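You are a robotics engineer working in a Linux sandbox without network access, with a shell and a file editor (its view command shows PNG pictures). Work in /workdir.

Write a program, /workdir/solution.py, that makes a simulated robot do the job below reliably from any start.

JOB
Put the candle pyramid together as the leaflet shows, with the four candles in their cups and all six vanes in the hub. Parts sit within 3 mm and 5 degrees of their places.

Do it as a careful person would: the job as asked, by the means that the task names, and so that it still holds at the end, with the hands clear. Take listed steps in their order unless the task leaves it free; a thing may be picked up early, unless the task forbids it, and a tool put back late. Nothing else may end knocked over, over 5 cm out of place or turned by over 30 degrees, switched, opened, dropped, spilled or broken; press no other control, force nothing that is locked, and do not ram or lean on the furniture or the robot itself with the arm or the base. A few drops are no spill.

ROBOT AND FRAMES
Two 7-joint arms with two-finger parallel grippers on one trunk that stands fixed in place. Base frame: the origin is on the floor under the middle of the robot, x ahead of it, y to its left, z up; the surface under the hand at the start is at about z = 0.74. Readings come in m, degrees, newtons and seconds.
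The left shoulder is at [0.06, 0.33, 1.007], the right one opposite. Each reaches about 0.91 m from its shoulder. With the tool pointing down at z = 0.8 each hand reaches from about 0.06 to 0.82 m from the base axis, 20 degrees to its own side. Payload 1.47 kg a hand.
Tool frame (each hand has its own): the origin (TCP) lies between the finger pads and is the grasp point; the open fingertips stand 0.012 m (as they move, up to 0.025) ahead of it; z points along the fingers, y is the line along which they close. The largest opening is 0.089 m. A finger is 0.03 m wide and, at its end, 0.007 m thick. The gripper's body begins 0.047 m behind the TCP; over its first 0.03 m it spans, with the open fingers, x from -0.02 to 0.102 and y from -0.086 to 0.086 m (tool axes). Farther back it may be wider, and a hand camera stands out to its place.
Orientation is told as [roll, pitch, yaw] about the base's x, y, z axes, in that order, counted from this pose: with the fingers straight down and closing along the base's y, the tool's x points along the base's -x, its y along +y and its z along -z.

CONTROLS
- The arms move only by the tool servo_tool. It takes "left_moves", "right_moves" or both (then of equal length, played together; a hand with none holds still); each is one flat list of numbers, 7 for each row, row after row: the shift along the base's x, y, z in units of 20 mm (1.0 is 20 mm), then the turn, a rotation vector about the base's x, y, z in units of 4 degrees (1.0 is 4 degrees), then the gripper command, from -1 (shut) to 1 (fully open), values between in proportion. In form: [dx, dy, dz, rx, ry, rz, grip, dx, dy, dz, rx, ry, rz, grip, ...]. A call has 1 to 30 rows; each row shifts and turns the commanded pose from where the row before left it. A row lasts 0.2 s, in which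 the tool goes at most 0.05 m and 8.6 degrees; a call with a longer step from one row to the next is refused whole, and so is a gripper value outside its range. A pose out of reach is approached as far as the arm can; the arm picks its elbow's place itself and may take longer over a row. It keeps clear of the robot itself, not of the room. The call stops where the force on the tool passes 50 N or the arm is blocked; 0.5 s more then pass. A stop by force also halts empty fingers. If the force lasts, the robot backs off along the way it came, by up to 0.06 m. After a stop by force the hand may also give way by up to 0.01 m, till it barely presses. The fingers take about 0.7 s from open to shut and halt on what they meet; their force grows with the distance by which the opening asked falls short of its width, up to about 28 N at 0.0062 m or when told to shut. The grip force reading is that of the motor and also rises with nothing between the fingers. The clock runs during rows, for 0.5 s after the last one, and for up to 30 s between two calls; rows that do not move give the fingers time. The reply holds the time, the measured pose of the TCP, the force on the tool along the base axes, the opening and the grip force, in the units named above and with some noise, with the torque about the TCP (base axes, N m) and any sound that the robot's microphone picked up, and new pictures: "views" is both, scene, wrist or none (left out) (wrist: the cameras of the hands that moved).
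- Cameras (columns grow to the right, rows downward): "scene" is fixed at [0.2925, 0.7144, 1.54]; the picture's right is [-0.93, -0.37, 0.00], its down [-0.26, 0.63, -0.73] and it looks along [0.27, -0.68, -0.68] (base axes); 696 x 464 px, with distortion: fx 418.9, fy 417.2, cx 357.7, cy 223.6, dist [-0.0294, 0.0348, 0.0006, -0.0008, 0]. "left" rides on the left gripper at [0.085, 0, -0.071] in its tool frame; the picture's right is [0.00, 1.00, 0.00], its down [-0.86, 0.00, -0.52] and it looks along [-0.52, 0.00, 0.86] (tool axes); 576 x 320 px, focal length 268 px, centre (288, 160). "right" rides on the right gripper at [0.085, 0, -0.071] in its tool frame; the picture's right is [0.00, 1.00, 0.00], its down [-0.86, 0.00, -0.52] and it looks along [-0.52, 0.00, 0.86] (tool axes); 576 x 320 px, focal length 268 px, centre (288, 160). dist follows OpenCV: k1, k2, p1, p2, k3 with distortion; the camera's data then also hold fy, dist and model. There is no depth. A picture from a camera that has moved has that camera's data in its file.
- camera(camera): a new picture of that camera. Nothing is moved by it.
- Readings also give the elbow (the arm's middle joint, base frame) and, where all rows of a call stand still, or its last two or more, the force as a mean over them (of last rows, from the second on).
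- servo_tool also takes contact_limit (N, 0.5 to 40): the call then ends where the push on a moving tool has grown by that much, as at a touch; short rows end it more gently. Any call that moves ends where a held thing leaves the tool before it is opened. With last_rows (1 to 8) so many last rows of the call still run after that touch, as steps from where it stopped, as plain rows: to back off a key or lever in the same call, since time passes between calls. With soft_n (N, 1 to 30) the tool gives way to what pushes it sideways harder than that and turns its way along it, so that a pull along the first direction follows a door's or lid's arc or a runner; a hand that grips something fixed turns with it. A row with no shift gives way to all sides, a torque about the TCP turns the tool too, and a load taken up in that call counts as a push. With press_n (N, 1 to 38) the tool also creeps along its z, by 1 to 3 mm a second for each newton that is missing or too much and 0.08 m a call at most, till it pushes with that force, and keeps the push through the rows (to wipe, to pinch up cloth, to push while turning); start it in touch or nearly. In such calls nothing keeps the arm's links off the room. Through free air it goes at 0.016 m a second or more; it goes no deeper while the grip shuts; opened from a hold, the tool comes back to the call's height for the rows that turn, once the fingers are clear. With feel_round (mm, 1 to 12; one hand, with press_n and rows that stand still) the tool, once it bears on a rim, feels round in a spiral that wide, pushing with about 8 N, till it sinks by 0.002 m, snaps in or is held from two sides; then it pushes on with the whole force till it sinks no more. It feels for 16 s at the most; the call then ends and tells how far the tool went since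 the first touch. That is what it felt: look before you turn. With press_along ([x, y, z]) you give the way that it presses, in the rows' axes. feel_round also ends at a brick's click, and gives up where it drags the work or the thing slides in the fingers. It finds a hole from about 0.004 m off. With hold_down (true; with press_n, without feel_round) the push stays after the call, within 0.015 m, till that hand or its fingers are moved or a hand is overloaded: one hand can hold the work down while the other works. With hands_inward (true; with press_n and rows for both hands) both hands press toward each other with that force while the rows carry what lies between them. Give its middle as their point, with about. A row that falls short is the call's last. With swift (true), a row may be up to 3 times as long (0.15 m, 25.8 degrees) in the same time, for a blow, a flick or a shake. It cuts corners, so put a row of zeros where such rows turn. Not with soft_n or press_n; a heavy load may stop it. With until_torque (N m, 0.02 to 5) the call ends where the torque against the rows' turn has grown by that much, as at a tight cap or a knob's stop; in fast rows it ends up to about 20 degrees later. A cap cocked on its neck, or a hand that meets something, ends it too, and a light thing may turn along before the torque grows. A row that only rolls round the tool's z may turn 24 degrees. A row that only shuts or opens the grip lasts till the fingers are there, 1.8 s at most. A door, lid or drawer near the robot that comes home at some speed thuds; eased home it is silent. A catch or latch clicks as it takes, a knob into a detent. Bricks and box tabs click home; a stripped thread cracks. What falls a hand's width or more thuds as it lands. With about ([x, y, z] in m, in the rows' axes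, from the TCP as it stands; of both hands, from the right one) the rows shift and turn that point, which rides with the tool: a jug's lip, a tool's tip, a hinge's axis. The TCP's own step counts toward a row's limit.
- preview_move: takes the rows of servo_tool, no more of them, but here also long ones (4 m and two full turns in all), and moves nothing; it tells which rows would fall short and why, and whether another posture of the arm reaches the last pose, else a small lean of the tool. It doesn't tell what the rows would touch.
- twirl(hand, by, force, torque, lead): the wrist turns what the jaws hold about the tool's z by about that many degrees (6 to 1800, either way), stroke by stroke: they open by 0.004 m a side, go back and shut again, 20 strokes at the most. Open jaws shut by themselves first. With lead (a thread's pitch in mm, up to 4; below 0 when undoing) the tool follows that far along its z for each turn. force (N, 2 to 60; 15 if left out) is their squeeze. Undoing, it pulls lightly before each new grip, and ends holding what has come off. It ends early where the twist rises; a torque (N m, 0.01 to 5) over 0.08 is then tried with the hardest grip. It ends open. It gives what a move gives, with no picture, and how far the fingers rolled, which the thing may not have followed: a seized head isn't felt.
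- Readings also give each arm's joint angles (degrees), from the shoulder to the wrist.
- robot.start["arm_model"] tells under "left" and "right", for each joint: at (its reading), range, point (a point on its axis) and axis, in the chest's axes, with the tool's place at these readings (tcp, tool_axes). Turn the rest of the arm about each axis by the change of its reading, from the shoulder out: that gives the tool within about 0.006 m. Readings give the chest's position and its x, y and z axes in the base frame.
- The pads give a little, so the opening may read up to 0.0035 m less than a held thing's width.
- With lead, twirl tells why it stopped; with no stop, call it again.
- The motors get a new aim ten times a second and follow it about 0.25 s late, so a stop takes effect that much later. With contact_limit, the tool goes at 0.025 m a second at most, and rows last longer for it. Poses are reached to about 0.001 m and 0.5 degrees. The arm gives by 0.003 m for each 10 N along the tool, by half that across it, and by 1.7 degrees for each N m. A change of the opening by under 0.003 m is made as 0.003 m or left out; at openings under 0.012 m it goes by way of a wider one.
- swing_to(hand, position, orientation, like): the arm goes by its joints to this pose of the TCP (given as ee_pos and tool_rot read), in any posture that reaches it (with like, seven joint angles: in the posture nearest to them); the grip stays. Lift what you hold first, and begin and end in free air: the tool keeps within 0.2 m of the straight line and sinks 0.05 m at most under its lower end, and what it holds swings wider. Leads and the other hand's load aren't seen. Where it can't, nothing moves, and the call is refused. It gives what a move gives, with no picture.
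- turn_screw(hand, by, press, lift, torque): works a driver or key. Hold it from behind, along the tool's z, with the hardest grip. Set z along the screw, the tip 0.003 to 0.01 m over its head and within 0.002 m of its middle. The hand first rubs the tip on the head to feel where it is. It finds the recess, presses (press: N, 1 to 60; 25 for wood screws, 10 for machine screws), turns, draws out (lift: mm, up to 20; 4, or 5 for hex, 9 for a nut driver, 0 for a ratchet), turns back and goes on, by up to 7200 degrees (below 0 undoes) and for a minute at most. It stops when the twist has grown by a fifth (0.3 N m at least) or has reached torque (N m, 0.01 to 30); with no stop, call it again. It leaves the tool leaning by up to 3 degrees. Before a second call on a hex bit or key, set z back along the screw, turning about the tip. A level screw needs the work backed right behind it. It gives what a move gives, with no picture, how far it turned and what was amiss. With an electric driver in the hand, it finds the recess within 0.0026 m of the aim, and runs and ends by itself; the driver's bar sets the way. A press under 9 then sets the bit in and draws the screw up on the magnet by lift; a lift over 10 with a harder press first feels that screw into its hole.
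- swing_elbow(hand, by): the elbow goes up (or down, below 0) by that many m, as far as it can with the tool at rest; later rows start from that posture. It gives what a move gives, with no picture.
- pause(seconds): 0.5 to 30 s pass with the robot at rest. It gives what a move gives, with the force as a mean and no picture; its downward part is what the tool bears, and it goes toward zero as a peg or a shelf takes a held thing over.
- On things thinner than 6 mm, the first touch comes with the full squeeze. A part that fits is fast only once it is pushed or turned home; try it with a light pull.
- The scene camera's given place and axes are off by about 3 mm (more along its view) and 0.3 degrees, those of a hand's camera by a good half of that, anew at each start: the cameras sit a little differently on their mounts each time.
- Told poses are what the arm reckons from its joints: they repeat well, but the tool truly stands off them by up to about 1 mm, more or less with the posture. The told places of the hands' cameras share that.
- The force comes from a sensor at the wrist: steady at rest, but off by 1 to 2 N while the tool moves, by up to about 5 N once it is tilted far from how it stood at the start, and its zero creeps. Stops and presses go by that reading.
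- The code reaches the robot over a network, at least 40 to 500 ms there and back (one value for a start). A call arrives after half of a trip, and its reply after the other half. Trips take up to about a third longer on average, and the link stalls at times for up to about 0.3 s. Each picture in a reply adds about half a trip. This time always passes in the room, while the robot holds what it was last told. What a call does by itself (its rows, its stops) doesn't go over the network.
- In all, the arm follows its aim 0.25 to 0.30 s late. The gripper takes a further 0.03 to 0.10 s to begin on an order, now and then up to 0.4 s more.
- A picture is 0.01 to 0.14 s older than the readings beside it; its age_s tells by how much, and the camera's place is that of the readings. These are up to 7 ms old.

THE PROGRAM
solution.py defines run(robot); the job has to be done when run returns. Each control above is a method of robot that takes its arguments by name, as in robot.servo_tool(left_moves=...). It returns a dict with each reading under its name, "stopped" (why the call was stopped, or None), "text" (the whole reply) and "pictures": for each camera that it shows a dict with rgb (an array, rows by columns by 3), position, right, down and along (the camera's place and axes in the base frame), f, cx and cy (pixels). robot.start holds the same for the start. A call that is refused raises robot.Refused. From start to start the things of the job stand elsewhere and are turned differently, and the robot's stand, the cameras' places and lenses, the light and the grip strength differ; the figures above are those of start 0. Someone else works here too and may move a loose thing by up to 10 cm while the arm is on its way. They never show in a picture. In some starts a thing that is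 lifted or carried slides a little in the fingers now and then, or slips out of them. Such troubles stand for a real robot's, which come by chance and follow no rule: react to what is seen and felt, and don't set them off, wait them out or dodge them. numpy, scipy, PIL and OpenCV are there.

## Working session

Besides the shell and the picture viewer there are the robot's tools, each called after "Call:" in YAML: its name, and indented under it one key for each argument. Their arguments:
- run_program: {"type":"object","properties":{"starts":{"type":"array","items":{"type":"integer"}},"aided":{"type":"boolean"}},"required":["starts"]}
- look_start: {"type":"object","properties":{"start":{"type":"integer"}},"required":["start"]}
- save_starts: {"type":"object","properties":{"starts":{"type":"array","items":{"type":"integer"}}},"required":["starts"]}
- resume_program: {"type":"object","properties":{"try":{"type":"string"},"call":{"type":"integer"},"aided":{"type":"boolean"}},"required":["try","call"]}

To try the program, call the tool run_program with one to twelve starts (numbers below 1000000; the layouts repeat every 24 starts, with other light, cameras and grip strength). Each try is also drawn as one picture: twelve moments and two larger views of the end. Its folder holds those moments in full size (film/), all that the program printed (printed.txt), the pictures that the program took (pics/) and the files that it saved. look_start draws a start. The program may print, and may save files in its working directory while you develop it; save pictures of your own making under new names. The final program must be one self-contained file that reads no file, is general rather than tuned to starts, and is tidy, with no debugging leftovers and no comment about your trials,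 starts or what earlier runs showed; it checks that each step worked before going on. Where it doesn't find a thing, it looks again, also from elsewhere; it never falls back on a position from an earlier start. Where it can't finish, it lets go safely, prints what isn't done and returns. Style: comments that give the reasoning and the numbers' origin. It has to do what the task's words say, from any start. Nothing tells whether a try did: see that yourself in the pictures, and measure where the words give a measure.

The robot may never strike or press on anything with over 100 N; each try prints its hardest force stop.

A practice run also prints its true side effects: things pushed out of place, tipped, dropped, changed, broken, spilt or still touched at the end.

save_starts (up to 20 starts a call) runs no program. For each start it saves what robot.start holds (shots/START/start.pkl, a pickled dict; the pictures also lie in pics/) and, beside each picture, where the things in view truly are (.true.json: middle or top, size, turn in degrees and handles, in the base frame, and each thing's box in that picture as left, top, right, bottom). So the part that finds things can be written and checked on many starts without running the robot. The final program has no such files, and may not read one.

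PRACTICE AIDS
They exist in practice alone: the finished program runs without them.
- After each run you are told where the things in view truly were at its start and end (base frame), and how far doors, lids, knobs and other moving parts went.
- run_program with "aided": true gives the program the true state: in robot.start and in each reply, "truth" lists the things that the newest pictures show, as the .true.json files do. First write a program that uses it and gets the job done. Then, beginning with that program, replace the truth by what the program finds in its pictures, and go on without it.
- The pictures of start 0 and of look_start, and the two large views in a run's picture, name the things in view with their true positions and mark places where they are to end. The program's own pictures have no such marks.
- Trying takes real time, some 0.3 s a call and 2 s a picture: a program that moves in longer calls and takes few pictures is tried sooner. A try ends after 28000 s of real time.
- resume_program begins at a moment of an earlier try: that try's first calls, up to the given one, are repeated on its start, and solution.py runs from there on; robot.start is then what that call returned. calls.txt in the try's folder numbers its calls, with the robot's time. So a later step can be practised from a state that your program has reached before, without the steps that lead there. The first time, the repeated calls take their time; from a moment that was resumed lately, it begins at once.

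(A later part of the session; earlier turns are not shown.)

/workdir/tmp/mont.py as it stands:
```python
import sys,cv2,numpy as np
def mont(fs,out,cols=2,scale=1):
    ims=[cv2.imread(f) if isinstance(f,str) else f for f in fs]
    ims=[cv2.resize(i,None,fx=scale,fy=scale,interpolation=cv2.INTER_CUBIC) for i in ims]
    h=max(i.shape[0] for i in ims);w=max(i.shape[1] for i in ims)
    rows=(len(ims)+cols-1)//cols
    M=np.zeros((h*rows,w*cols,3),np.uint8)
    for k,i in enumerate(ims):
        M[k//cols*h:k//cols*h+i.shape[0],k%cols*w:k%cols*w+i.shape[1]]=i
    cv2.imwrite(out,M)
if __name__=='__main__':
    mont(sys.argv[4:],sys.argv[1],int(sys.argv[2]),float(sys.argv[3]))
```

View /workdir/tmp/m1.png

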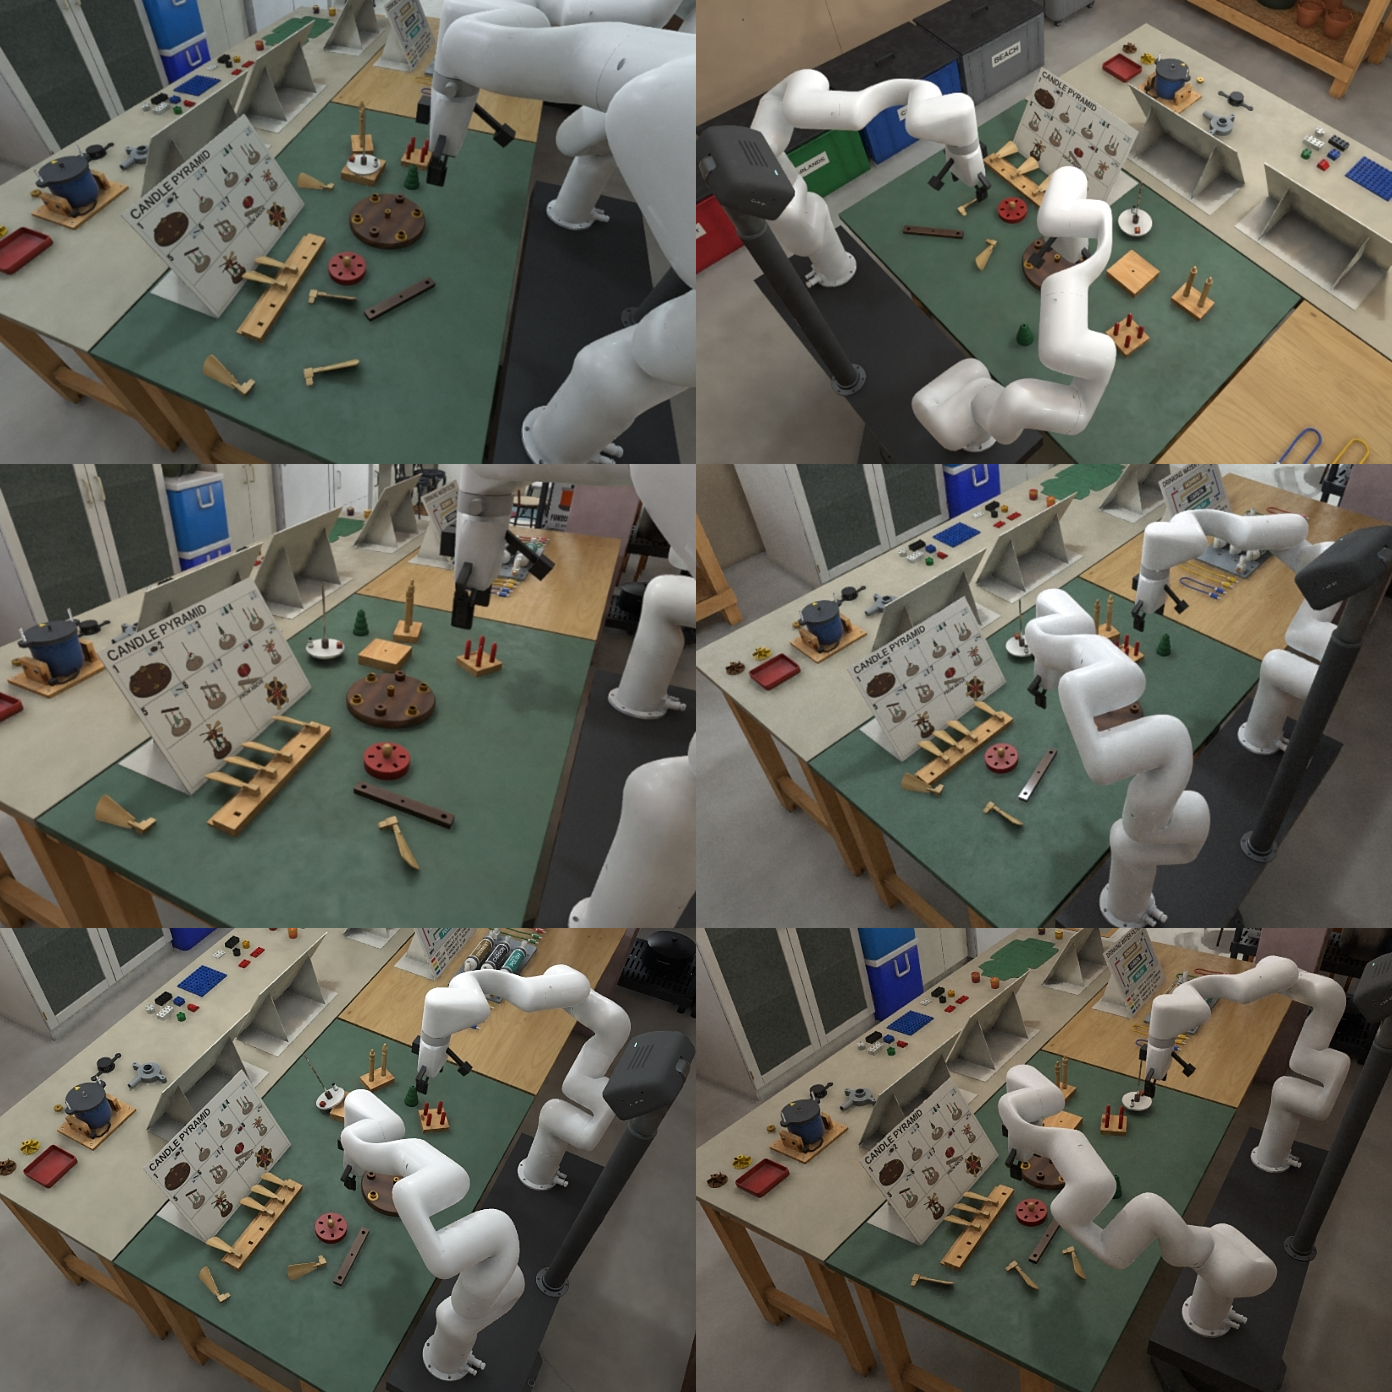

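View /workdir/tmp/m2.png

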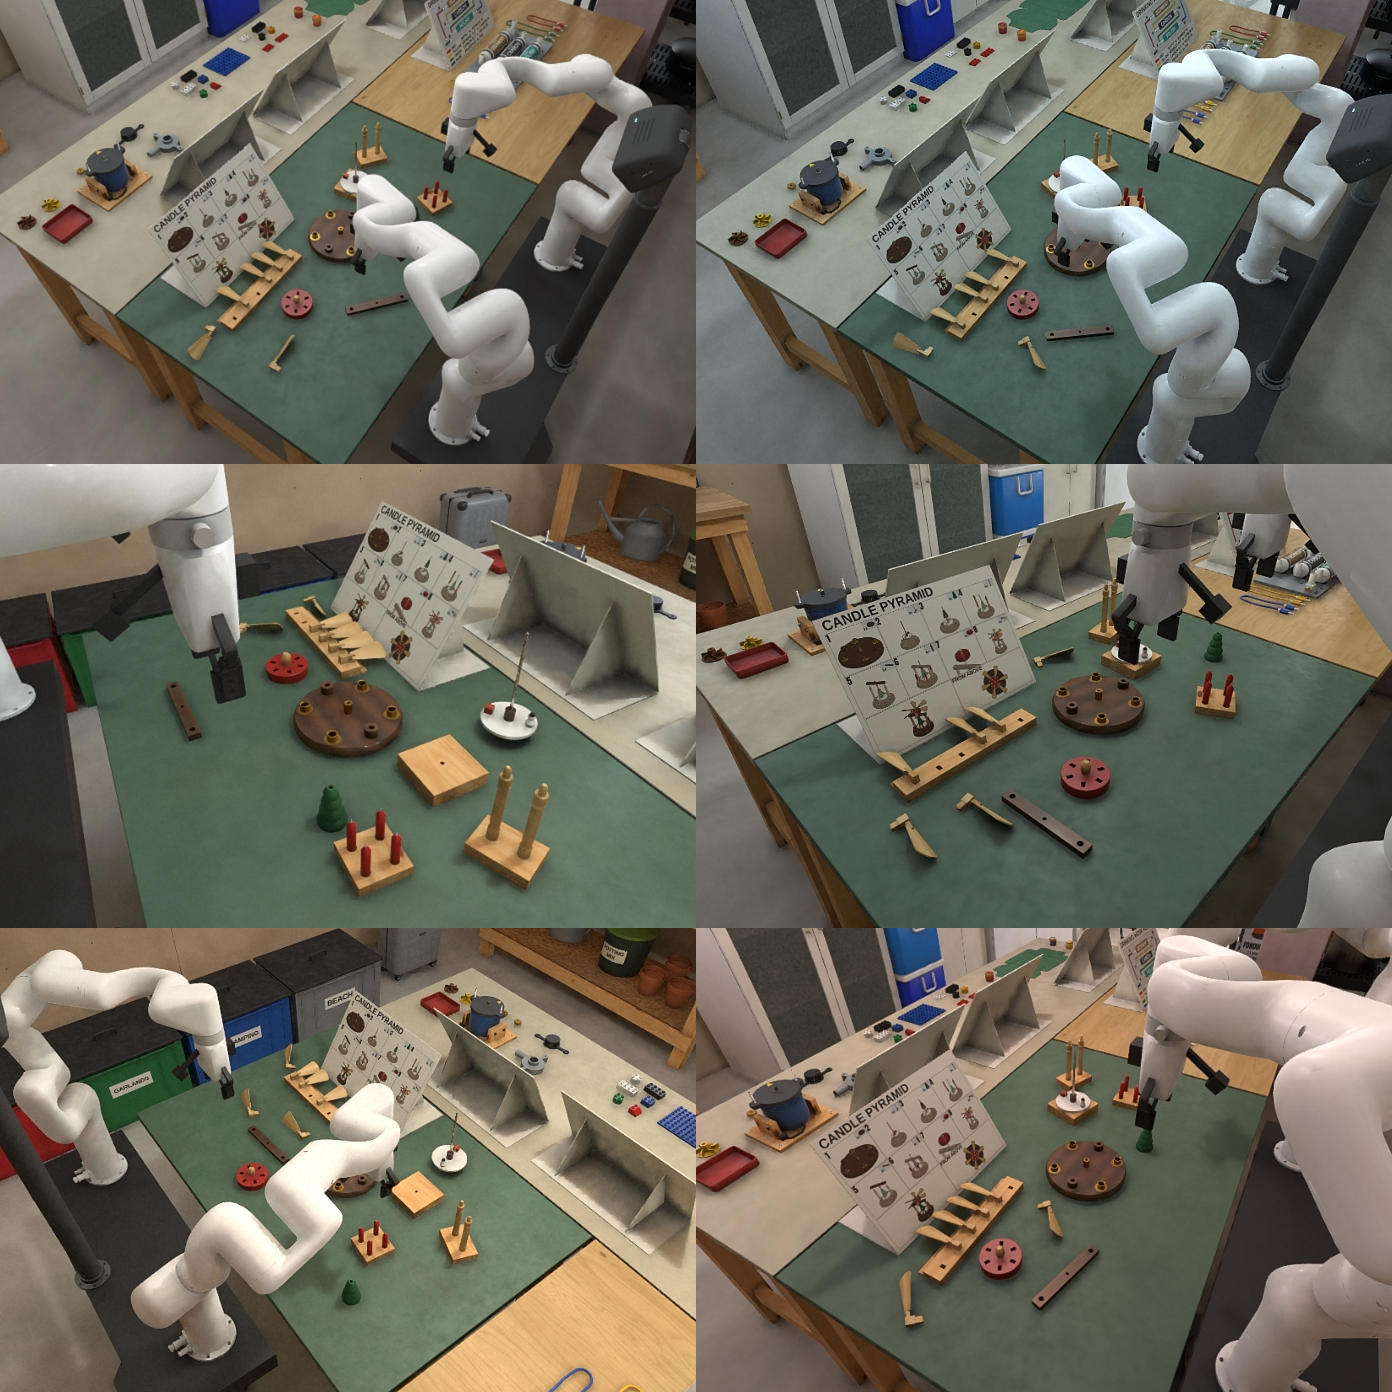

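```bash
cd /workdir; cat > tmp/tab.py <<'E'
import json,glob,pickle
for s in range(24):
    T={}
    for c in ['scene','left','right']:
        for t in json.load(open(f'shots/{s}/pics/000_{c}.true.json'))['things']:
            T[(t['name'],tuple(t['centre']))]=t
    print('== start',s)
    line=[]
    for k in sorted(T):
        t=T[k]
        if t['name']=='candle': 
            line.append('c(%.3f,%.3f,%.3f,t%d)'%(*t['centre'],t['tilt']));continue
        line.append('%s(%.3f,%.3f,%.3f y%d t%d)'%(t['name'].split()[-1],*t['centre'],t['yaw'],t['tilt']))
    print(' '.join(line))
import collections
S=collections.defaultdict(set)
for f in glob.glob('shots/*/pics/*.true.json'):
    for t in json.load(open(f))['things']:
        S[t['name']].add((tuple(t['size']),tuple(sorted(t.keys()))))
for k,v in S.items(): print(k,v)
E
python3 tmp/tab.py
```

```text
== start 0
bar(0.418,0.136,0.747 y54 t0) c(0.517,-0.399,0.781,t0) c(0.518,-0.445,0.781,t0) c(0.563,-0.398,0.781,t0) c(0.564,-0.444,0.781,t0) pillar(0.725,-0.403,0.825 y-65 t0) pillar(0.746,-0.448,0.825 y-65 t0) base(0.532,-0.100,0.764 y-97 t0) turntable(0.677,-0.291,0.854 y-89 t0) vane(0.488,0.361,0.753 y-148 t80) vane(0.561,0.200,0.753 y-171 t80) vane(0.676,0.446,0.753 y-10 t80) vane(0.723,0.169,0.763 y0 t3) vane(0.723,0.221,0.763 y0 t3) hub(0.567,0.102,0.765 y-98 t0) tree(0.518,-0.291,0.777 y148 t0)
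== start 1
bar(0.354,0.234,0.747 y-50 t0) c(0.491,-0.446,0.781,t0) c(0.497,-0.400,0.781,t0) c(0.537,-0.451,0.781,t0) c(0.542,-0.405,0.781,t0) pillar(0.731,-0.456,0.825 y-87 t0) pillar(0.733,-0.506,0.825 y-87 t0) base(0.547,-0.118,0.764 y-88 t0) turntable(0.820,-0.184,0.848 y140 t0) vane(0.415,0.059,0.754 y-158 t90) vane(0.518,0.234,0.753 y-6 t80) vane(0.723,0.117,0.763 y0 t3) vane(0.723,0.221,0.763 y0 t3) vane(0.723,0.325,0.763 y0 t3) hub(0.587,0.126,0.765 y-96 t0) tree(0.315,-0.231,0.777 y-101 t0)
== start 2
bar(0.423,0.233,0.747 y-1 t0) c(0.413,-0.338,0.781,t0) c(0.438,-0.300,0.781,t0) c(0.451,-0.363,0.781,t0) c(0.477,-0.325,0.781,t0) pillar(0.678,-0.394,0.825 y-77 t0) pillar(0.690,-0.443,0.825 y-77 t0) base(0.579,-0.061,0.764 y-83 t0) turntable(0.829,-0.186,0.848 y117 t0) vane(0.394,0.323,0.753 y130 t80) vane(0.709,0.242,0.763 y0 t3) vane(0.709,0.294,0.763 y0 t3) vane(0.709,0.346,0.763 y0 t3) vane(0.838,0.486,0.753 y2 t80) hub(0.496,0.142,0.765 y-93 t0) tree(0.814,-0.367,0.777 y-143 t0)
== start 3
bar(0.460,0.180,0.747 y-75 t0) c(0.532,-0.385,0.781,t0) c(0.540,-0.340,0.781,t0) c(0.577,-0.393,0.781,t0) c(0.585,-0.347,0.781,t0) pillar(0.677,-0.429,0.825 y-111 t0) pillar(0.695,-0.382,0.825 y-111 t0) base(0.448,-0.117,0.764 y41 t0) turntable(0.840,-0.173,0.848 y-115 t0) vane(0.437,0.344,0.753 y180 t80) vane(0.669,0.409,0.753 y22 t80) vane(0.715,0.213,0.763 y-2 t3) vane(0.717,0.265,0.763 y-2 t3) vane(0.718,0.317,0.763 y-2 t3) hub(0.571,0.207,0.765 y-74 t0) tree(0.482,-0.476,0.777 y76 t0)
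== start 4
bar(0.412,0.208,0.747 y-84 t0) c(0.400,-0.351,0.781,t0) c(0.428,-0.387,0.781,t0) c(0.436,-0.323,0.781,t0) c(0.465,-0.359,0.781,t0) pillar(0.671,-0.446,0.825 y-117 t0) pillar(0.693,-0.402,0.825 y-117 t0) base(0.417,-0.061,0.764 y11 t0) turntable(0.803,-0.250,0.838 y-5 t27) vane(0.504,0.302,0.753 y52 t80) vane(0.688,0.473,0.753 y-23 t80) vane(0.723,0.167,0.763 y0 t3) vane(0.723,0.219,0.763 y0 t3) vane(0.723,0.375,0.763 y0 t3) hub(0.508,0.163,0.765 y-110 t0) tree(0.537,-0.401,0.777 y175 t0)
== start 5
bar(0.535,0.300,0.747 y-87 t0) c(0.543,-0.225,0.781,t0) c(0.560,-0.267,0.781,t0) c(0.586,-0.208,0.781,t0) c(0.603,-0.251,0.781,t0) pillar(0.811,-0.332,0.825 y-93 t0) pillar(0.814,-0.282,0.825 y-93 t0) base(0.665,0.038,0.764 y-87 t0) turntable(0.548,-0.376,0.848 y176 t0) vane(0.527,0.456,0.753 y152 t80) vane(0.725,0.583,0.753 y-168 t80) vane(0.762,0.383,0.763 y4 t3) vane(0.765,0.331,0.763 y4 t3) vane(0.769,0.279,0.763 y4 t3) hub(0.620,0.243,0.765 y-90 t0) tree(0.443,0.048,0.777 y-111 t0)
== start 6
bar(0.420,0.144,0.747 y50 t0) c(0.455,-0.321,0.781,t0) c(0.472,-0.278,0.781,t0) c(0.498,-0.338,0.781,t0) c(0.514,-0.295,0.781,t0) pillar(0.768,-0.385,0.825 y-125 t0) pillar(0.797,-0.344,0.825 y-125 t0) base(0.658,-0.006,0.764 y-83 t0) turntable(0.742,-0.212,0.854 y-84 t0) vane(0.541,0.426,0.754 y-87 t90) vane(0.756,0.532,0.753 y99 t80) vane(0.773,0.217,0.763 y0 t3) vane(0.773,0.269,0.763 y0 t3) vane(0.773,0.373,0.763 y0 t3) hub(0.612,0.280,0.765 y-58 t0) tree(0.504,-0.198,0.777 y73 t0)
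== start 7
bar(0.396,0.160,0.747 y39 t0) c(0.468,-0.351,0.781,t0) c(0.493,-0.390,0.781,t0) c(0.507,-0.327,0.781,t0) c(0.532,-0.365,0.781,t0) pillar(0.676,-0.503,0.825 y-122 t0) pillar(0.703,-0.461,0.825 y-122 t0) base(0.559,-0.100,0.764 y-86 t0) turntable(0.740,-0.311,0.854 y-111 t0) vane(0.471,0.290,0.753 y145 t80) vane(0.723,0.169,0.763 y0 t3) vane(0.723,0.221,0.763 y0 t3) vane(0.723,0.325,0.763 y0 t3) vane(0.758,0.439,0.753 y7 t80) hub(0.583,0.166,0.765 y-12 t0) tree(0.368,-0.131,0.777 y-21 t0)
== start 8
bar(0.380,0.132,0.747 y90 t0) c(0.515,-0.371,0.781,t0) c(0.517,-0.326,0.781,t0) c(0.561,-0.374,0.781,t0) c(0.563,-0.328,0.781,t0) pillar(0.708,-0.407,0.825 y-67 t0) pillar(0.727,-0.453,0.825 y-67 t0) base(0.655,-0.048,0.764 y-85 t0) turntable(0.906,-0.214,0.848 y31 t0) vane(0.622,0.358,0.753 y-40 t80) vane(0.773,0.167,0.763 y0 t3) vane(0.773,0.219,0.763 y0 t3) vane(0.773,0.271,0.763 y0 t3) vane(0.789,0.407,0.753 y-101 t80) hub(0.615,0.166,0.765 y-101 t0) tree(0.521,-0.252,0.777 y-177 t0)
== start 9
bar(0.498,0.318,0.747 y-177 t0) c(0.434,-0.189,0.781,t0) c(0.455,-0.230,0.781,t0) c(0.475,-0.168,0.781,t0) c(0.496,-0.209,0.781,t0) pillar(0.860,-0.277,0.825 y-80 t0) pillar(0.869,-0.326,0.825 y-80 t0) base(0.654,-0.008,0.764 y-98 t0) turntable(0.715,-0.214,0.854 y-92 t0) vane(0.583,0.381,0.753 y-177 t80) vane(0.625,0.498,0.753 y170 t80) vane(0.773,0.217,0.763 y0 t3) vane(0.773,0.269,0.763 y0 t3) vane(0.773,0.425,0.763 y0 t3) hub(0.517,0.192,0.765 y123 t0) tree(0.577,-0.396,0.777 y-104 t0)
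== start 10
bar(0.498,0.125,0.747 y-86 t0) c(0.502,-0.381,0.781,t0) c(0.508,-0.335,0.781,t0) c(0.547,-0.387,0.781,t0) c(0.553,-0.341,0.781,t0) pillar(0.703,-0.517,0.825 y-111 t0) pillar(0.721,-0.470,0.825 y-111 t0) base(0.627,-0.099,0.764 y-87 t0) turntable(0.890,-0.262,0.848 y-73 t0) vane(0.545,0.316,0.753 y71 t80) vane(0.765,0.273,0.763 y1 t3) vane(0.765,0.325,0.763 y1 t3) vane(0.767,0.169,0.763 y1 t3) vane(0.778,0.439,0.753 y56 t80) hub(0.392,0.037,0.765 y-104 t0) tree(0.394,-0.446,0.777 y-119 t0)
== start 11
bar(0.441,0.310,0.747 y76 t0) c(0.539,-0.329,0.781,t0) c(0.542,-0.375,0.781,t0) c(0.585,-0.326,0.781,t0) c(0.588,-0.372,0.781,t0) pillar(0.758,-0.384,0.825 y-111 t0) pillar(0.776,-0.337,0.825 y-111 t0) base(0.544,0.008,0.764 y-90 t0) turntable(0.698,-0.216,0.854 y-106 t0) vane(0.688,0.511,0.753 y-45 t80) vane(0.723,0.217,0.763 y0 t3) vane(0.723,0.269,0.763 y0 t3) vane(0.723,0.321,0.763 y0 t3) vane(0.723,0.373,0.763 y0 t3) hub(0.584,0.344,0.765 y1 t0) tree(0.445,-0.163,0.777 y-43 t0)
== start 12
bar(0.379,0.278,0.747 y141 t0) c(0.422,-0.204,0.781,t0) c(0.449,-0.166,0.781,t0) c(0.460,-0.230,0.781,t0) c(0.486,-0.193,0.781,t0) pillar(0.676,-0.360,0.825 y-62 t0) pillar(0.700,-0.404,0.825 y-62 t0) base(0.544,-0.011,0.764 y-93 t0) turntable(0.672,-0.221,0.854 y-80 t0) vane(0.524,0.497,0.753 y91 t80) vane(0.578,0.366,0.753 y69 t80) vane(0.723,0.269,0.763 y0 t3) vane(0.736,-0.085,0.753 y-120 t80) vane(0.848,0.527,0.753 y12 t80) hub(0.567,0.176,0.765 y-83 t0) tree(0.571,-0.343,0.777 y93 t0)
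== start 13
bar(0.547,0.385,0.747 y-168 t0) c(0.590,-0.341,0.781,t0) c(0.590,-0.295,0.781,t0) c(0.636,-0.340,0.781,t0) c(0.636,-0.294,0.781,t0) pillar(0.725,-0.408,0.825 y-100 t0) pillar(0.734,-0.359,0.825 y-100 t0) base(0.642,-0.008,0.764 y-92 t0) turntable(0.454,-0.282,0.848 y-104 t0) vane(0.683,0.466,0.753 y-85 t10) vane(0.767,0.208,0.763 y0 t3) vane(0.768,0.312,0.763 y0 t3) vane(0.768,0.364,0.763 y0 t3) vane(0.831,0.520,0.753 y52 t80) hub(0.540,0.181,0.765 y-121 t0) tree(0.581,-0.177,0.777 y156 t0)
== start 14
bar(0.601,0.288,0.747 y94 t0) c(0.550,-0.308,0.781,t0) c(0.550,-0.262,0.781,t0) c(0.596,-0.308,0.781,t0) c(0.596,-0.262,0.781,t0) pillar(0.679,-0.438,0.825 y-106 t0) pillar(0.693,-0.390,0.825 y-106 t0) base(0.619,-0.057,0.764 y-80 t0) turntable(0.696,-0.261,0.854 y-89 t0) vane(0.342,0.057,0.753 y117 t80) vane(0.657,0.466,0.753 y-156 t80) vane(0.723,0.167,0.763 y0 t3) vane(0.723,0.219,0.763 y0 t3) vane(0.723,0.375,0.763 y0 t3) hub(0.589,0.129,0.765 y-89 t0) tree(0.422,-0.229,0.777 y168 t0)
== start 15
bar(0.464,0.336,0.747 y109 t0) c(0.516,-0.297,0.781,t0) c(0.533,-0.254,0.781,t0) c(0.559,-0.314,0.781,t0) c(0.576,-0.271,0.781,t0) pillar(0.705,-0.357,0.825 y-92 t0) pillar(0.707,-0.307,0.825 y-92 t0) base(0.509,0.040,0.764 y-23 t0) turntable(0.877,-0.145,0.848 y-103 t0) vane(0.606,0.339,0.753 y-166 t80) vane(0.741,0.529,0.753 y32 t80) vane(0.773,0.217,0.763 y0 t3) vane(0.773,0.269,0.763 y0 t3) vane(0.773,0.425,0.763 y0 t3) hub(0.594,0.243,0.765 y5 t0) tree(0.747,-0.439,0.777 y119 t0)
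== start 16
bar(0.418,0.106,0.747 y30 t0) c(0.544,-0.405,0.781,t0) c(0.557,-0.361,0.781,t0) c(0.589,-0.418,0.781,t0) c(0.601,-0.373,0.781,t0) pillar(0.712,-0.468,0.825 y-108 t0) pillar(0.727,-0.420,0.825 y-108 t0) base(0.563,-0.102,0.764 y-92 t0) turntable(0.847,-0.277,0.838 y-62 t27) vane(0.469,0.378,0.753 y-173 t80) vane(0.723,0.117,0.763 y0 t3) vane(0.723,0.273,0.763 y0 t3) vane(0.723,0.325,0.763 y0 t3) vane(0.817,0.415,0.753 y12 t80) hub(0.592,0.134,0.765 y-179 t0) tree(0.348,-0.440,0.777 y43 t0)
== start 17
bar(0.368,0.160,0.747 y-145 t0) c(0.550,-0.297,0.781,t0) c(0.554,-0.343,0.781,t0) c(0.596,-0.294,0.781,t0) c(0.599,-0.340,0.781,t0) pillar(0.795,-0.357,0.825 y-102 t0) pillar(0.806,-0.308,0.825 y-102 t0) base(0.654,-0.006,0.764 y-90 t0) turntable(0.717,-0.192,0.854 y-91 t0) vane(0.444,0.339,0.753 y78 t80) vane(0.748,0.531,0.753 y94 t80) vane(0.773,0.217,0.763 y0 t3) vane(0.773,0.269,0.763 y0 t3) vane(0.773,0.373,0.763 y0 t3) hub(0.634,0.199,0.765 y-93 t0) tree(0.389,-0.105,0.777 y160 t0)
== start 18
bar(0.316,0.016,0.747 y-86 t0) c(0.441,-0.285,0.781,t0) c(0.458,-0.327,0.781,t0) c(0.484,-0.268,0.781,t0) c(0.501,-0.310,0.781,t0) pillar(0.745,-0.335,0.825 y-62 t0) pillar(0.769,-0.379,0.825 y-62 t0) base(0.571,-0.006,0.764 y-97 t0) turntable(0.732,-0.211,0.854 y-109 t0) vane(0.400,0.193,0.753 y172 t80) vane(0.532,0.391,0.753 y-12 t80) vane(0.660,0.450,0.757 y-91 t29) vane(0.723,0.217,0.763 y0 t3) vane(0.735,0.432,0.753 y-92 t80) hub(0.566,0.189,0.765 y-106 t0) tree(0.490,-0.199,0.777 y-91 t0)
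== start 19
bar(0.486,0.211,0.747 y-87 t0) c(0.504,-0.316,0.781,t0) c(0.520,-0.273,0.781,t0) c(0.547,-0.331,0.781,t0) c(0.563,-0.288,0.781,t0) pillar(0.694,-0.394,0.825 y-93 t0) pillar(0.697,-0.344,0.825 y-93 t0) base(0.470,-0.042,0.764 y4 t0) turntable(0.889,-0.185,0.838 y88 t27) vane(0.405,0.211,0.753 y86 t80) vane(0.553,0.462,0.753 y-166 t80) vane(0.558,0.300,0.753 y-94 t80) vane(0.723,0.269,0.763 y0 t3) vane(0.723,0.373,0.763 y0 t3) hub(0.575,0.164,0.765 y-76 t0) tree(0.336,-0.255,0.777 y-79 t0)
== start 20
bar(0.363,-0.026,0.747 y114 t0) c(0.500,-0.343,0.781,t0) c(0.522,-0.302,0.781,t0) c(0.540,-0.365,0.781,t0) c(0.562,-0.325,0.781,t0) pillar(0.761,-0.385,0.825 y-103 t0) pillar(0.772,-0.336,0.825 y-103 t0) base(0.594,-0.010,0.764 y-92 t0) turntable(0.699,-0.223,0.854 y-90 t0) vane(0.416,0.302,0.753 y33 t80) vane(0.570,0.372,0.753 y-65 t80) vane(0.640,0.540,0.753 y4 t80) vane(0.723,0.321,0.763 y0 t3) vane(0.723,0.425,0.763 y0 t3) hub(0.580,0.175,0.765 y173 t0) tree(0.491,-0.171,0.777 y-179 t0)
== start 21
bar(0.507,0.001,0.747 y7 t0) c(0.500,-0.468,0.781,t0) c(0.505,-0.423,0.781,t0) c(0.546,-0.474,0.781,t0) c(0.551,-0.428,0.781,t0) pillar(0.785,-0.519,0.825 y-111 t0) pillar(0.803,-0.472,0.825 y-111 t0) base(0.617,-0.155,0.764 y-92 t0) turntable(0.514,-0.592,0.848 y-146 t0) vane(0.396,0.176,0.753 y113 t80) vane(0.568,0.350,0.753 y11 t80) vane(0.723,0.067,0.763 y0 t3) vane(0.723,0.171,0.763 y0 t3) vane(0.723,0.223,0.763 y0 t3) hub(0.589,0.221,0.765 y3 t0) tree(0.398,-0.229,0.777 y-48 t0)
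== start 22
bar(0.561,0.261,0.747 y73 t0) c(0.572,-0.449,0.781,t0) c(0.587,-0.405,0.781,t0) c(0.616,-0.463,0.781,t0) c(0.630,-0.419,0.781,t0) pillar(0.743,-0.503,0.825 y-99 t0) pillar(0.750,-0.454,0.825 y-99 t0) base(0.572,-0.110,0.764 y-99 t0) turntable(0.846,-0.265,0.848 y-71 t0) vane(0.399,0.195,0.753 y174 t80) vane(0.693,0.433,0.753 y84 t80) vane(0.713,0.320,0.763 y2 t3) vane(0.716,0.216,0.763 y2 t3) vane(0.719,0.112,0.763 y2 t3) hub(0.566,0.094,0.765 y-94 t0) tree(0.321,-0.208,0.777 y-60 t0)
== start 23
bar(0.394,0.249,0.747 y61 t0) c(0.491,-0.272,0.781,t0) c(0.516,-0.311,0.781,t0) c(0.530,-0.247,0.781,t0) c(0.555,-0.286,0.781,t0) pillar(0.716,-0.403,0.825 y-96 t0) pillar(0.721,-0.353,0.825 y-96 t0) base(0.458,-0.047,0.764 y-50 t0) turntable(0.784,-0.104,0.854 y-79 t0) vane(0.498,0.475,0.753 y154 t80) vane(0.554,0.368,0.753 y143 t80) vane(0.723,0.217,0.763 y0 t3) vane(0.723,0.321,0.763 y0 t3) vane(0.723,0.373,0.763 y0 t3) hub(0.566,0.204,0.765 y-92 t0) tree(0.798,-0.233,0.777 y-16 t0)
pyramid base {((0.21, 0.21, 0.047), ('box', 'centre', 'foot_top_z', 'name', 'size', 'tilt', 'yaw'))}
turntable {((0.104, 0.104, 0.217), ('centre', 'foot_top_z', 'name', 'size', 'tilt', 'yaw')), ((0.104, 0.104, 0.217), ('box', 'centre', 'foot_top_z', 'name', 'size', 'tilt', 'yaw'))}
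wooden fir tree {((0.048, 0.048, 0.075), ('centre', 'foot_top_z', 'name', 'size', 'tilt', 'yaw')), ((0.048, 0.048, 0.075), ('box', 'centre', 'foot_top_z', 'name', 'size', 'tilt', 'yaw'))}
pillar {((0.018, 0.018, 0.159), ('box', 'centre', 'foot_top_z', 'name', 'size', 'tilt', 'yaw')), ((0.018, 0.018, 0.159), ('centre', 'foot_top_z', 'name', 'size', 'tilt', 'yaw'))}
bridge bar {((0.188, 0.024, 0.014), ('box', 'centre', 'foot_top_z', 'name', 'size', 'tilt', 'yaw')), ((0.188, 0.024, 0.014), ('centre', 'foot_top_z', 'name', 'size', 'tilt', 'yaw'))}
candle {((0.014, 0.014, 0.07), ('centre', 'foot_top_z', 'name', 'size', 'tilt', 'yaw')), ((0.014, 0.014, 0.07), ('box', 'centre', 'foot_top_z', 'name', 'size', 'tilt', 'yaw'))}
vane hub {((0.092, 0.092, 0.05), ('box', 'centre', 'foot_top_z', 'name', 'size', 'tilt', 'yaw')), ((0.092, 0.092, 0.05), ('centre', 'foot_top_z', 'name', 'size', 'tilt', 'yaw'))}
vane {((0.111, 0.041, 0.039), ('box', 'centre', 'foot_top_z', 'name', 'size', 'tilt', 'yaw')), ((0.111, 0.041, 0.039), ('centre', 'foot_top_z', 'name', 'size', 'tilt', 'yaw'))}
```

```bash
cd /workdir; cat > tmp/lib0.py <<'E'
import numpy as np, cv2, pickle
from scipy.spatial.transform import Rotation as Rot
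R0=np.diag([-1.,1,-1])
def tool_R(rpy): return Rot.from_euler('xyz',rpy,degrees=True).as_matrix()@R0
def rpy_of(R): return Rot.from_matrix(R@R0).as_euler('xyz',degrees=True)
CAM_P=np.array([0.085,0,-0.071]); CAM_A=np.array([-0.5165,0,0.8563])
class Bot:
    def __init__(s,robot):
        s.r=robot; s.last=robot.start; s.grip={'left':1.,'right':1.}; s.log=[]
    def pose(s,h): return np.array(s.last[h+'_ee_pos']),tool_R(s.last[h+'_tool_rot'])
    def rows(s,h,p,R,step=0.04,turn=7.):
        p0,Ra=s.pose(h)
        d=np.array(p)-p0; w=Rot.from_matrix(R@Ra.T).as_rotvec(degrees=True)
        n=int(max(1,np.ceil(np.linalg.norm(d)/step),np.ceil(np.linalg.norm(w)/turn)))
        return [list(d/n/0.02)+list(w/n/4)+[s.grip[h]]]*n
    def move(s,h,p,R,views='none',step=0.04,turn=7.,**kw):
        rows=s.rows(h,p,R,step,turn)
        while rows:
            a,rows=rows[:30],rows[30:]
            s.last=s.r.servo_tool(**{h+'_moves':[float(x) for r in a for x in r]},views=views if not rows else 'none',**kw)
            if s.last['stopped']: print('stopped',s.last['stopped']);break
        q,Q=s.pose(h)
        print(h,np.round(p,4),'err',np.round((q-p)*1000,1),np.round(Rot.from_matrix(Q@R.T).as_rotvec(degrees=True),1),s.last[h+'_joint angles'])
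        return s.last
    def snap(s,h,tag=''):
        r=s.r.camera(camera=h); pic=r['pictures'][h]
        s.log.append((tag,pic,{k:v for k,v in s.last.items() if k!='pictures'},r.get('truth')))
        return pic
    def look(s,h,target,dist,yaw,pitch,tag=''):
        R=tool_R([0,pitch,yaw]); p=np.array(target)-R@(CAM_A*dist+CAM_P)
        s.move(h,p,R); return s.snap(h,tag)
E
cat tmp/lib0.py > solution.py; cat >> solution.py <<'E'
def run(robot):
    b=Bot(robot)
    print(robot.start['truth'] if 'truth' in robot.start else None)
    b.look('left',[0.85,0.2,0.86],0.35,0,-25)
    print(b.last['text'])
    r=robot.camera(camera='left'); print(r['text'], r.keys())
    b.look('left',[0.85,0.12,0.88],0.22,0,-25)
    b.look('left',[0.85,0.28,0.88],0.22,0,-25)
    b.move('left',[0.45,0.3,1.05],tool_R([0,0,0]))
    for nm,t,h in [('vane',[0.488,0.361,0.753],'left'),('rack',[0.71,0.2,0.76],'left'),('hub',[0.567,0.102,0.765],'left'),('bar',[0.418,0.136,0.747],'left')]:
        b.look(h,t,0.2,0,0,nm)
    b.move('left',[0.4,0.3,1.05],tool_R([0,0,0]))
    b.move('right',[0.42,-0.3,1.05],tool_R([0,0,0]))
    b.look('right',[0.532,-0.1,0.764],0.27,0,0,'base')
    b.look('right',[0.53,-0.37,0.79],0.22,0,0,'candles')
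    b.look('right',[0.70,-0.35,0.85],0.3,0,-15,'tt')
    pickle.dump(b.log,open('log.pkl','wb'))
E
```

```text
(no output)
```

Call:
run_program:
  starts: [0]
  aided: true

```text
start 0: the program ran to its end; ended at 34 s after 24 calls; force stops 0; side effects: none; picture: runs/004_start0/film.png
truly, at the start (base frame, m): pyramid base middle [0.532, -0.1, 0.764], turned -97.0 degrees; turntable middle [0.677, -0.291, 0.854], turned -89.0 degrees; wooden fir tree middle [0.518, -0.291, 0.777], turned 148.0 degrees; pillar middle [0.725, -0.403, 0.825], turned -65.0 degrees; pillar middle [0.746, -0.448, 0.825], turned -65.0 degrees; bridge bar middle [0.418, 0.136, 0.747], turned 54.0 degrees; candle middle [0.517, -0.399, 0.781], turned -89.0 degrees; candle middle [0.563, -0.398, 0.781], turned -89.0 degrees; candle middle [0.518, -0.445, 0.781], turned -89.0 degrees; candle middle [0.564, -0.444, 0.781], turned -89.0 degrees; vane hub middle [0.567, 0.102, 0.765], turned -98.0 degrees; vane middle [0.676, 0.446, 0.753], turned -10.0 degrees; vane middle [0.561, 0.2, 0.753], turned -171.0 degrees; vane middle [0.723, 0.221, 0.763], turned 0.0 degrees; vane middle [0.723, 0.169, 0.763], turned 0.0 degrees; vane middle [0.488, 0.361, 0.753], turned -148.0 degrees
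truly, at the end (base frame, m): pyramid base middle [0.532, -0.1, 0.764], turned -97.0 degrees; turntable middle [0.677, -0.291, 0.854], turned -89.0 degrees; pillar middle [0.725, -0.403, 0.825], turned -65.0 degrees; pillar middle [0.746, -0.448, 0.825], turned -65.0 degrees; bridge bar middle [0.418, 0.136, 0.747], turned 54.0 degrees; candle middle [0.563, -0.398, 0.781], turned -89.0 degrees; candle middle [0.564, -0.444, 0.781], turned -89.0 degrees; vane hub middle [0.567, 0.102, 0.765], turned -98.0 degrees; vane middle [0.676, 0.446, 0.753], turned -10.0 degrees; vane middle [0.561, 0.2, 0.753], turned -171.0 degrees; vane middle [0.723, 0.221, 0.763], turned 0.0 degrees; vane middle [0.723, 0.169, 0.763], turned 0.0 degrees; vane middle [0.488, 0.361, 0.753], turned -148.0 degrees; vane middle [0.789, -0.176, 0.753], turned 4.0 degrees; candle block middle [0.54, -0.421, 0.75], turned -89.0 degrees; turntable rest middle [0.677, -0.291, 0.754], turned -89.0 degrees
39], 'yaw': 0.0, 'tilt': 3, 'foot_top_z': [0.741, 0.786]}, {'name': 'vane', 'centre': [0.488, 0.361, 0.753], 'size': [0.111, 0.041, 0.039], 'yaw': -148.0, 'tilt': 80, 'foot_top_z': [0.723, 0.782]}]
left [0.6665 0.2    1.0268] err [0.1 0.2 0.5] [0.3 0.2 0. ] [31.2, 11.1, -19.0, 102.9, -3.2, 42.5, -164.9]
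time: 2.3
left_ee_pos: [0.6666, 0.2002, 1.0273]
left_tool_rot: [0.3, -24.8, -0.1]
left_wrist_force: [-0.3, -0.3, 0.3]
left_wrist_torque: [0.03, -0.03, 0.02]
left_gripper_width: 0.0888
left_finger_force: 0.1
left_joint angles: [31.2, 11.1, -19.0, 102.9, -3.2, 42.5, -164.9]
left_elbow: [0.1589, 0.29, 1.285]
right_ee_pos: [0.4243, -0.324, 1.008]
right_tool_rot: [0.0, -0.1, 0.0]
right_wrist_force: [0.1, -0.2, 0.0]
right_wrist_torque: [0.03, 0.0, -0.01]
right_gripper_width: 0.0888
right_finger_force: 0.0
right_joint angles: [-58.5, -35.6, 47.8, 130.4, 26.4, 76.6, 156.9]
right_elbow: [0.019, -0.1889, 1.2661]
left joints allow a turn about the tool's z of: [10.0, -360.0]
chest position: [0.0, 0.0, 1.007]
chest axes: [[1.0, 0.0, 0.0], [0.0, 1.0, 0.0001], [0.0, -0.0001, 1.0]]
taken dict_keys(['stopped', 'text', 'taken', 'truth', 'pictures'])
left [0.7744 0.12   0.9743] err [-0.   1.   0.8] [-0.4 -0.1  0. ] [28.8, 39.9, -16.4, 69.4, 4.2, 47.8, -163.9]
left [0.7744 0.28   0.9743] err [-0.6 -2.4 -2.1] [ 0.1  0.1 -0.2] [7.1, 31.6, -3.2, 81.9, -0.6, 41.8, -175.1]
left [0.45 0.3  1.05] err [-0.1  0.1 -0.5] [-0.1 -0.5 -0. ] [6.5, -17.5, -1.8, 121.3, -0.5, 75.7, -175.2]
left [0.4697 0.361  0.8533] err [0.6 1.8 1. ] [0.3 0.3 0.1] [79.2, -7.7, -83.4, 138.1, -11.5, 43.6, -175.7]
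left [0.6917 0.2    0.8603] err [-0.3 -0.3 -0.6] [-0.1  0.2  0.3] [160.9, -50.9, -131.7, 75.2, -37.8, 70.4, -148.8]
left [0.5487 0.102  0.8653] err [0.5 0.3 0.7] [-0.  -0.2 -0.1] [152.1, -35.6, -118.0, 107.2, -36.7, 59.8, -130.7]
left [0.3997 0.136  0.8473] err [-0.3 -0.4 -0.3] [-0.  -0.3 -0.1] [109.3, -19.8, -79.5, 142.1, -28.4, 45.1, -128.9]
left [0.4  0.3  1.05] err [-0.5 -0.4  0.2] [-0.3  0.  -0.2] [74.8, -48.1, -47.4, 126.5, -33.0, 90.3, -141.7]
right [ 0.42 -0.3   1.05] err [-0.5 -0.2  0.4] [ 0.  -0.2  0. ] [-56.8, -37.5, 45.8, 124.5, 26.0, 84.1, 159.7]
right [ 0.4775 -0.1     0.9242] err [ 0.3  0.1 -1. ] [-0.1  0.   0. ] [-74.9, -50.0, 85.2, 115.6, 51.4, 77.3, 172.2]
right [ 0.5014 -0.37    0.9074] err [ 0.5 -0.3  0.7] [0.3 0.2 0.2] [-100.3, -39.9, 84.1, 124.8, 43.9, 67.8, 141.6]
right [ 0.5843 -0.35    1.0115] err [ 0.2 -0.5  0.2] [-0.1  0.4 -0.1] [-99.4, -38.2, 79.6, 112.6, 46.5, 66.2, 146.1]
```

```bash
cd /workdir; ls runs/004_start0 runs/004_start0/pics; cat runs/004_start0/calls.txt | cut -c1-200 | head -8; P=runs/004_start0/pics; python3 tmp/mont.py tmp/m1.png 1 2.4 $(ls $P/*left.png | sed -n '3,5p')
```

```text
runs/004_start0:
calls.txt
film
film.png
log.pkl
pics
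printed.txt
solution.py

runs/004_start0/pics:
000_left.json
000_left.png
000_right.json
000_right.png
000_scene.json
000_scene.png
002_left.json
002_left.png
003_left.json
003_left.png
006_left.json
006_left.png
008_left.json
008_left.png
012_left.json
012_left.png
015_left.json
015_left.png
017_left.json
017_left.png
019_left.json
019_left.png
024_right.json
024_right.png
027_right.json
027_right.png
029_right.json
029_right.png
1 2.3 s servo_tool
2 2.6 s camera
3 3.1 s camera
4 5.7 s servo_tool
5 6.0 s camera
6 8.7 s servo_tool
7 9.0 s camera
8 11.8 s servo_tool
```

View /workdir/runs/004_start0/film.png

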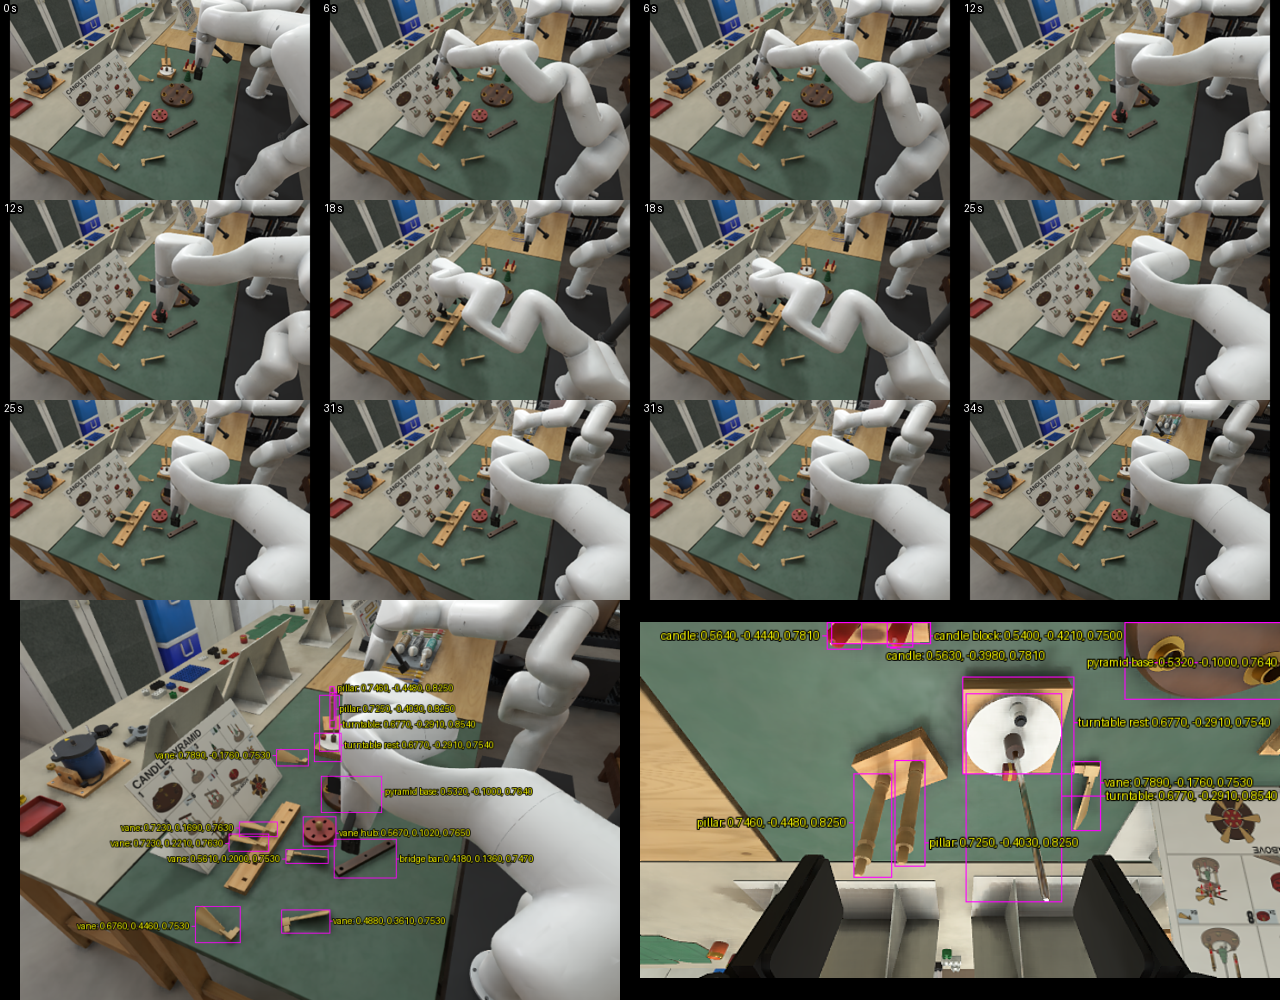

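```bash
cd /workdir; python3 - <<'E'
import cv2,sys
sys.path.insert(0,'tmp')
from mont import mont
P='runs/004_start0/pics/'
mont([cv2.rotate(cv2.imread(P+f),cv2.ROTATE_180) for f in ['003_left.png','006_left.png','008_left.png']],'tmp/m1.png',1,2)
mont([cv2.rotate(cv2.imread(P+f),cv2.ROTATE_180) for f in ['012_left.png','015_left.png','017_left.png','019_left.png','024_right.png','027_right.png']],'tmp/m2.png',2,1.5)
E
```

```text
(no output)
```

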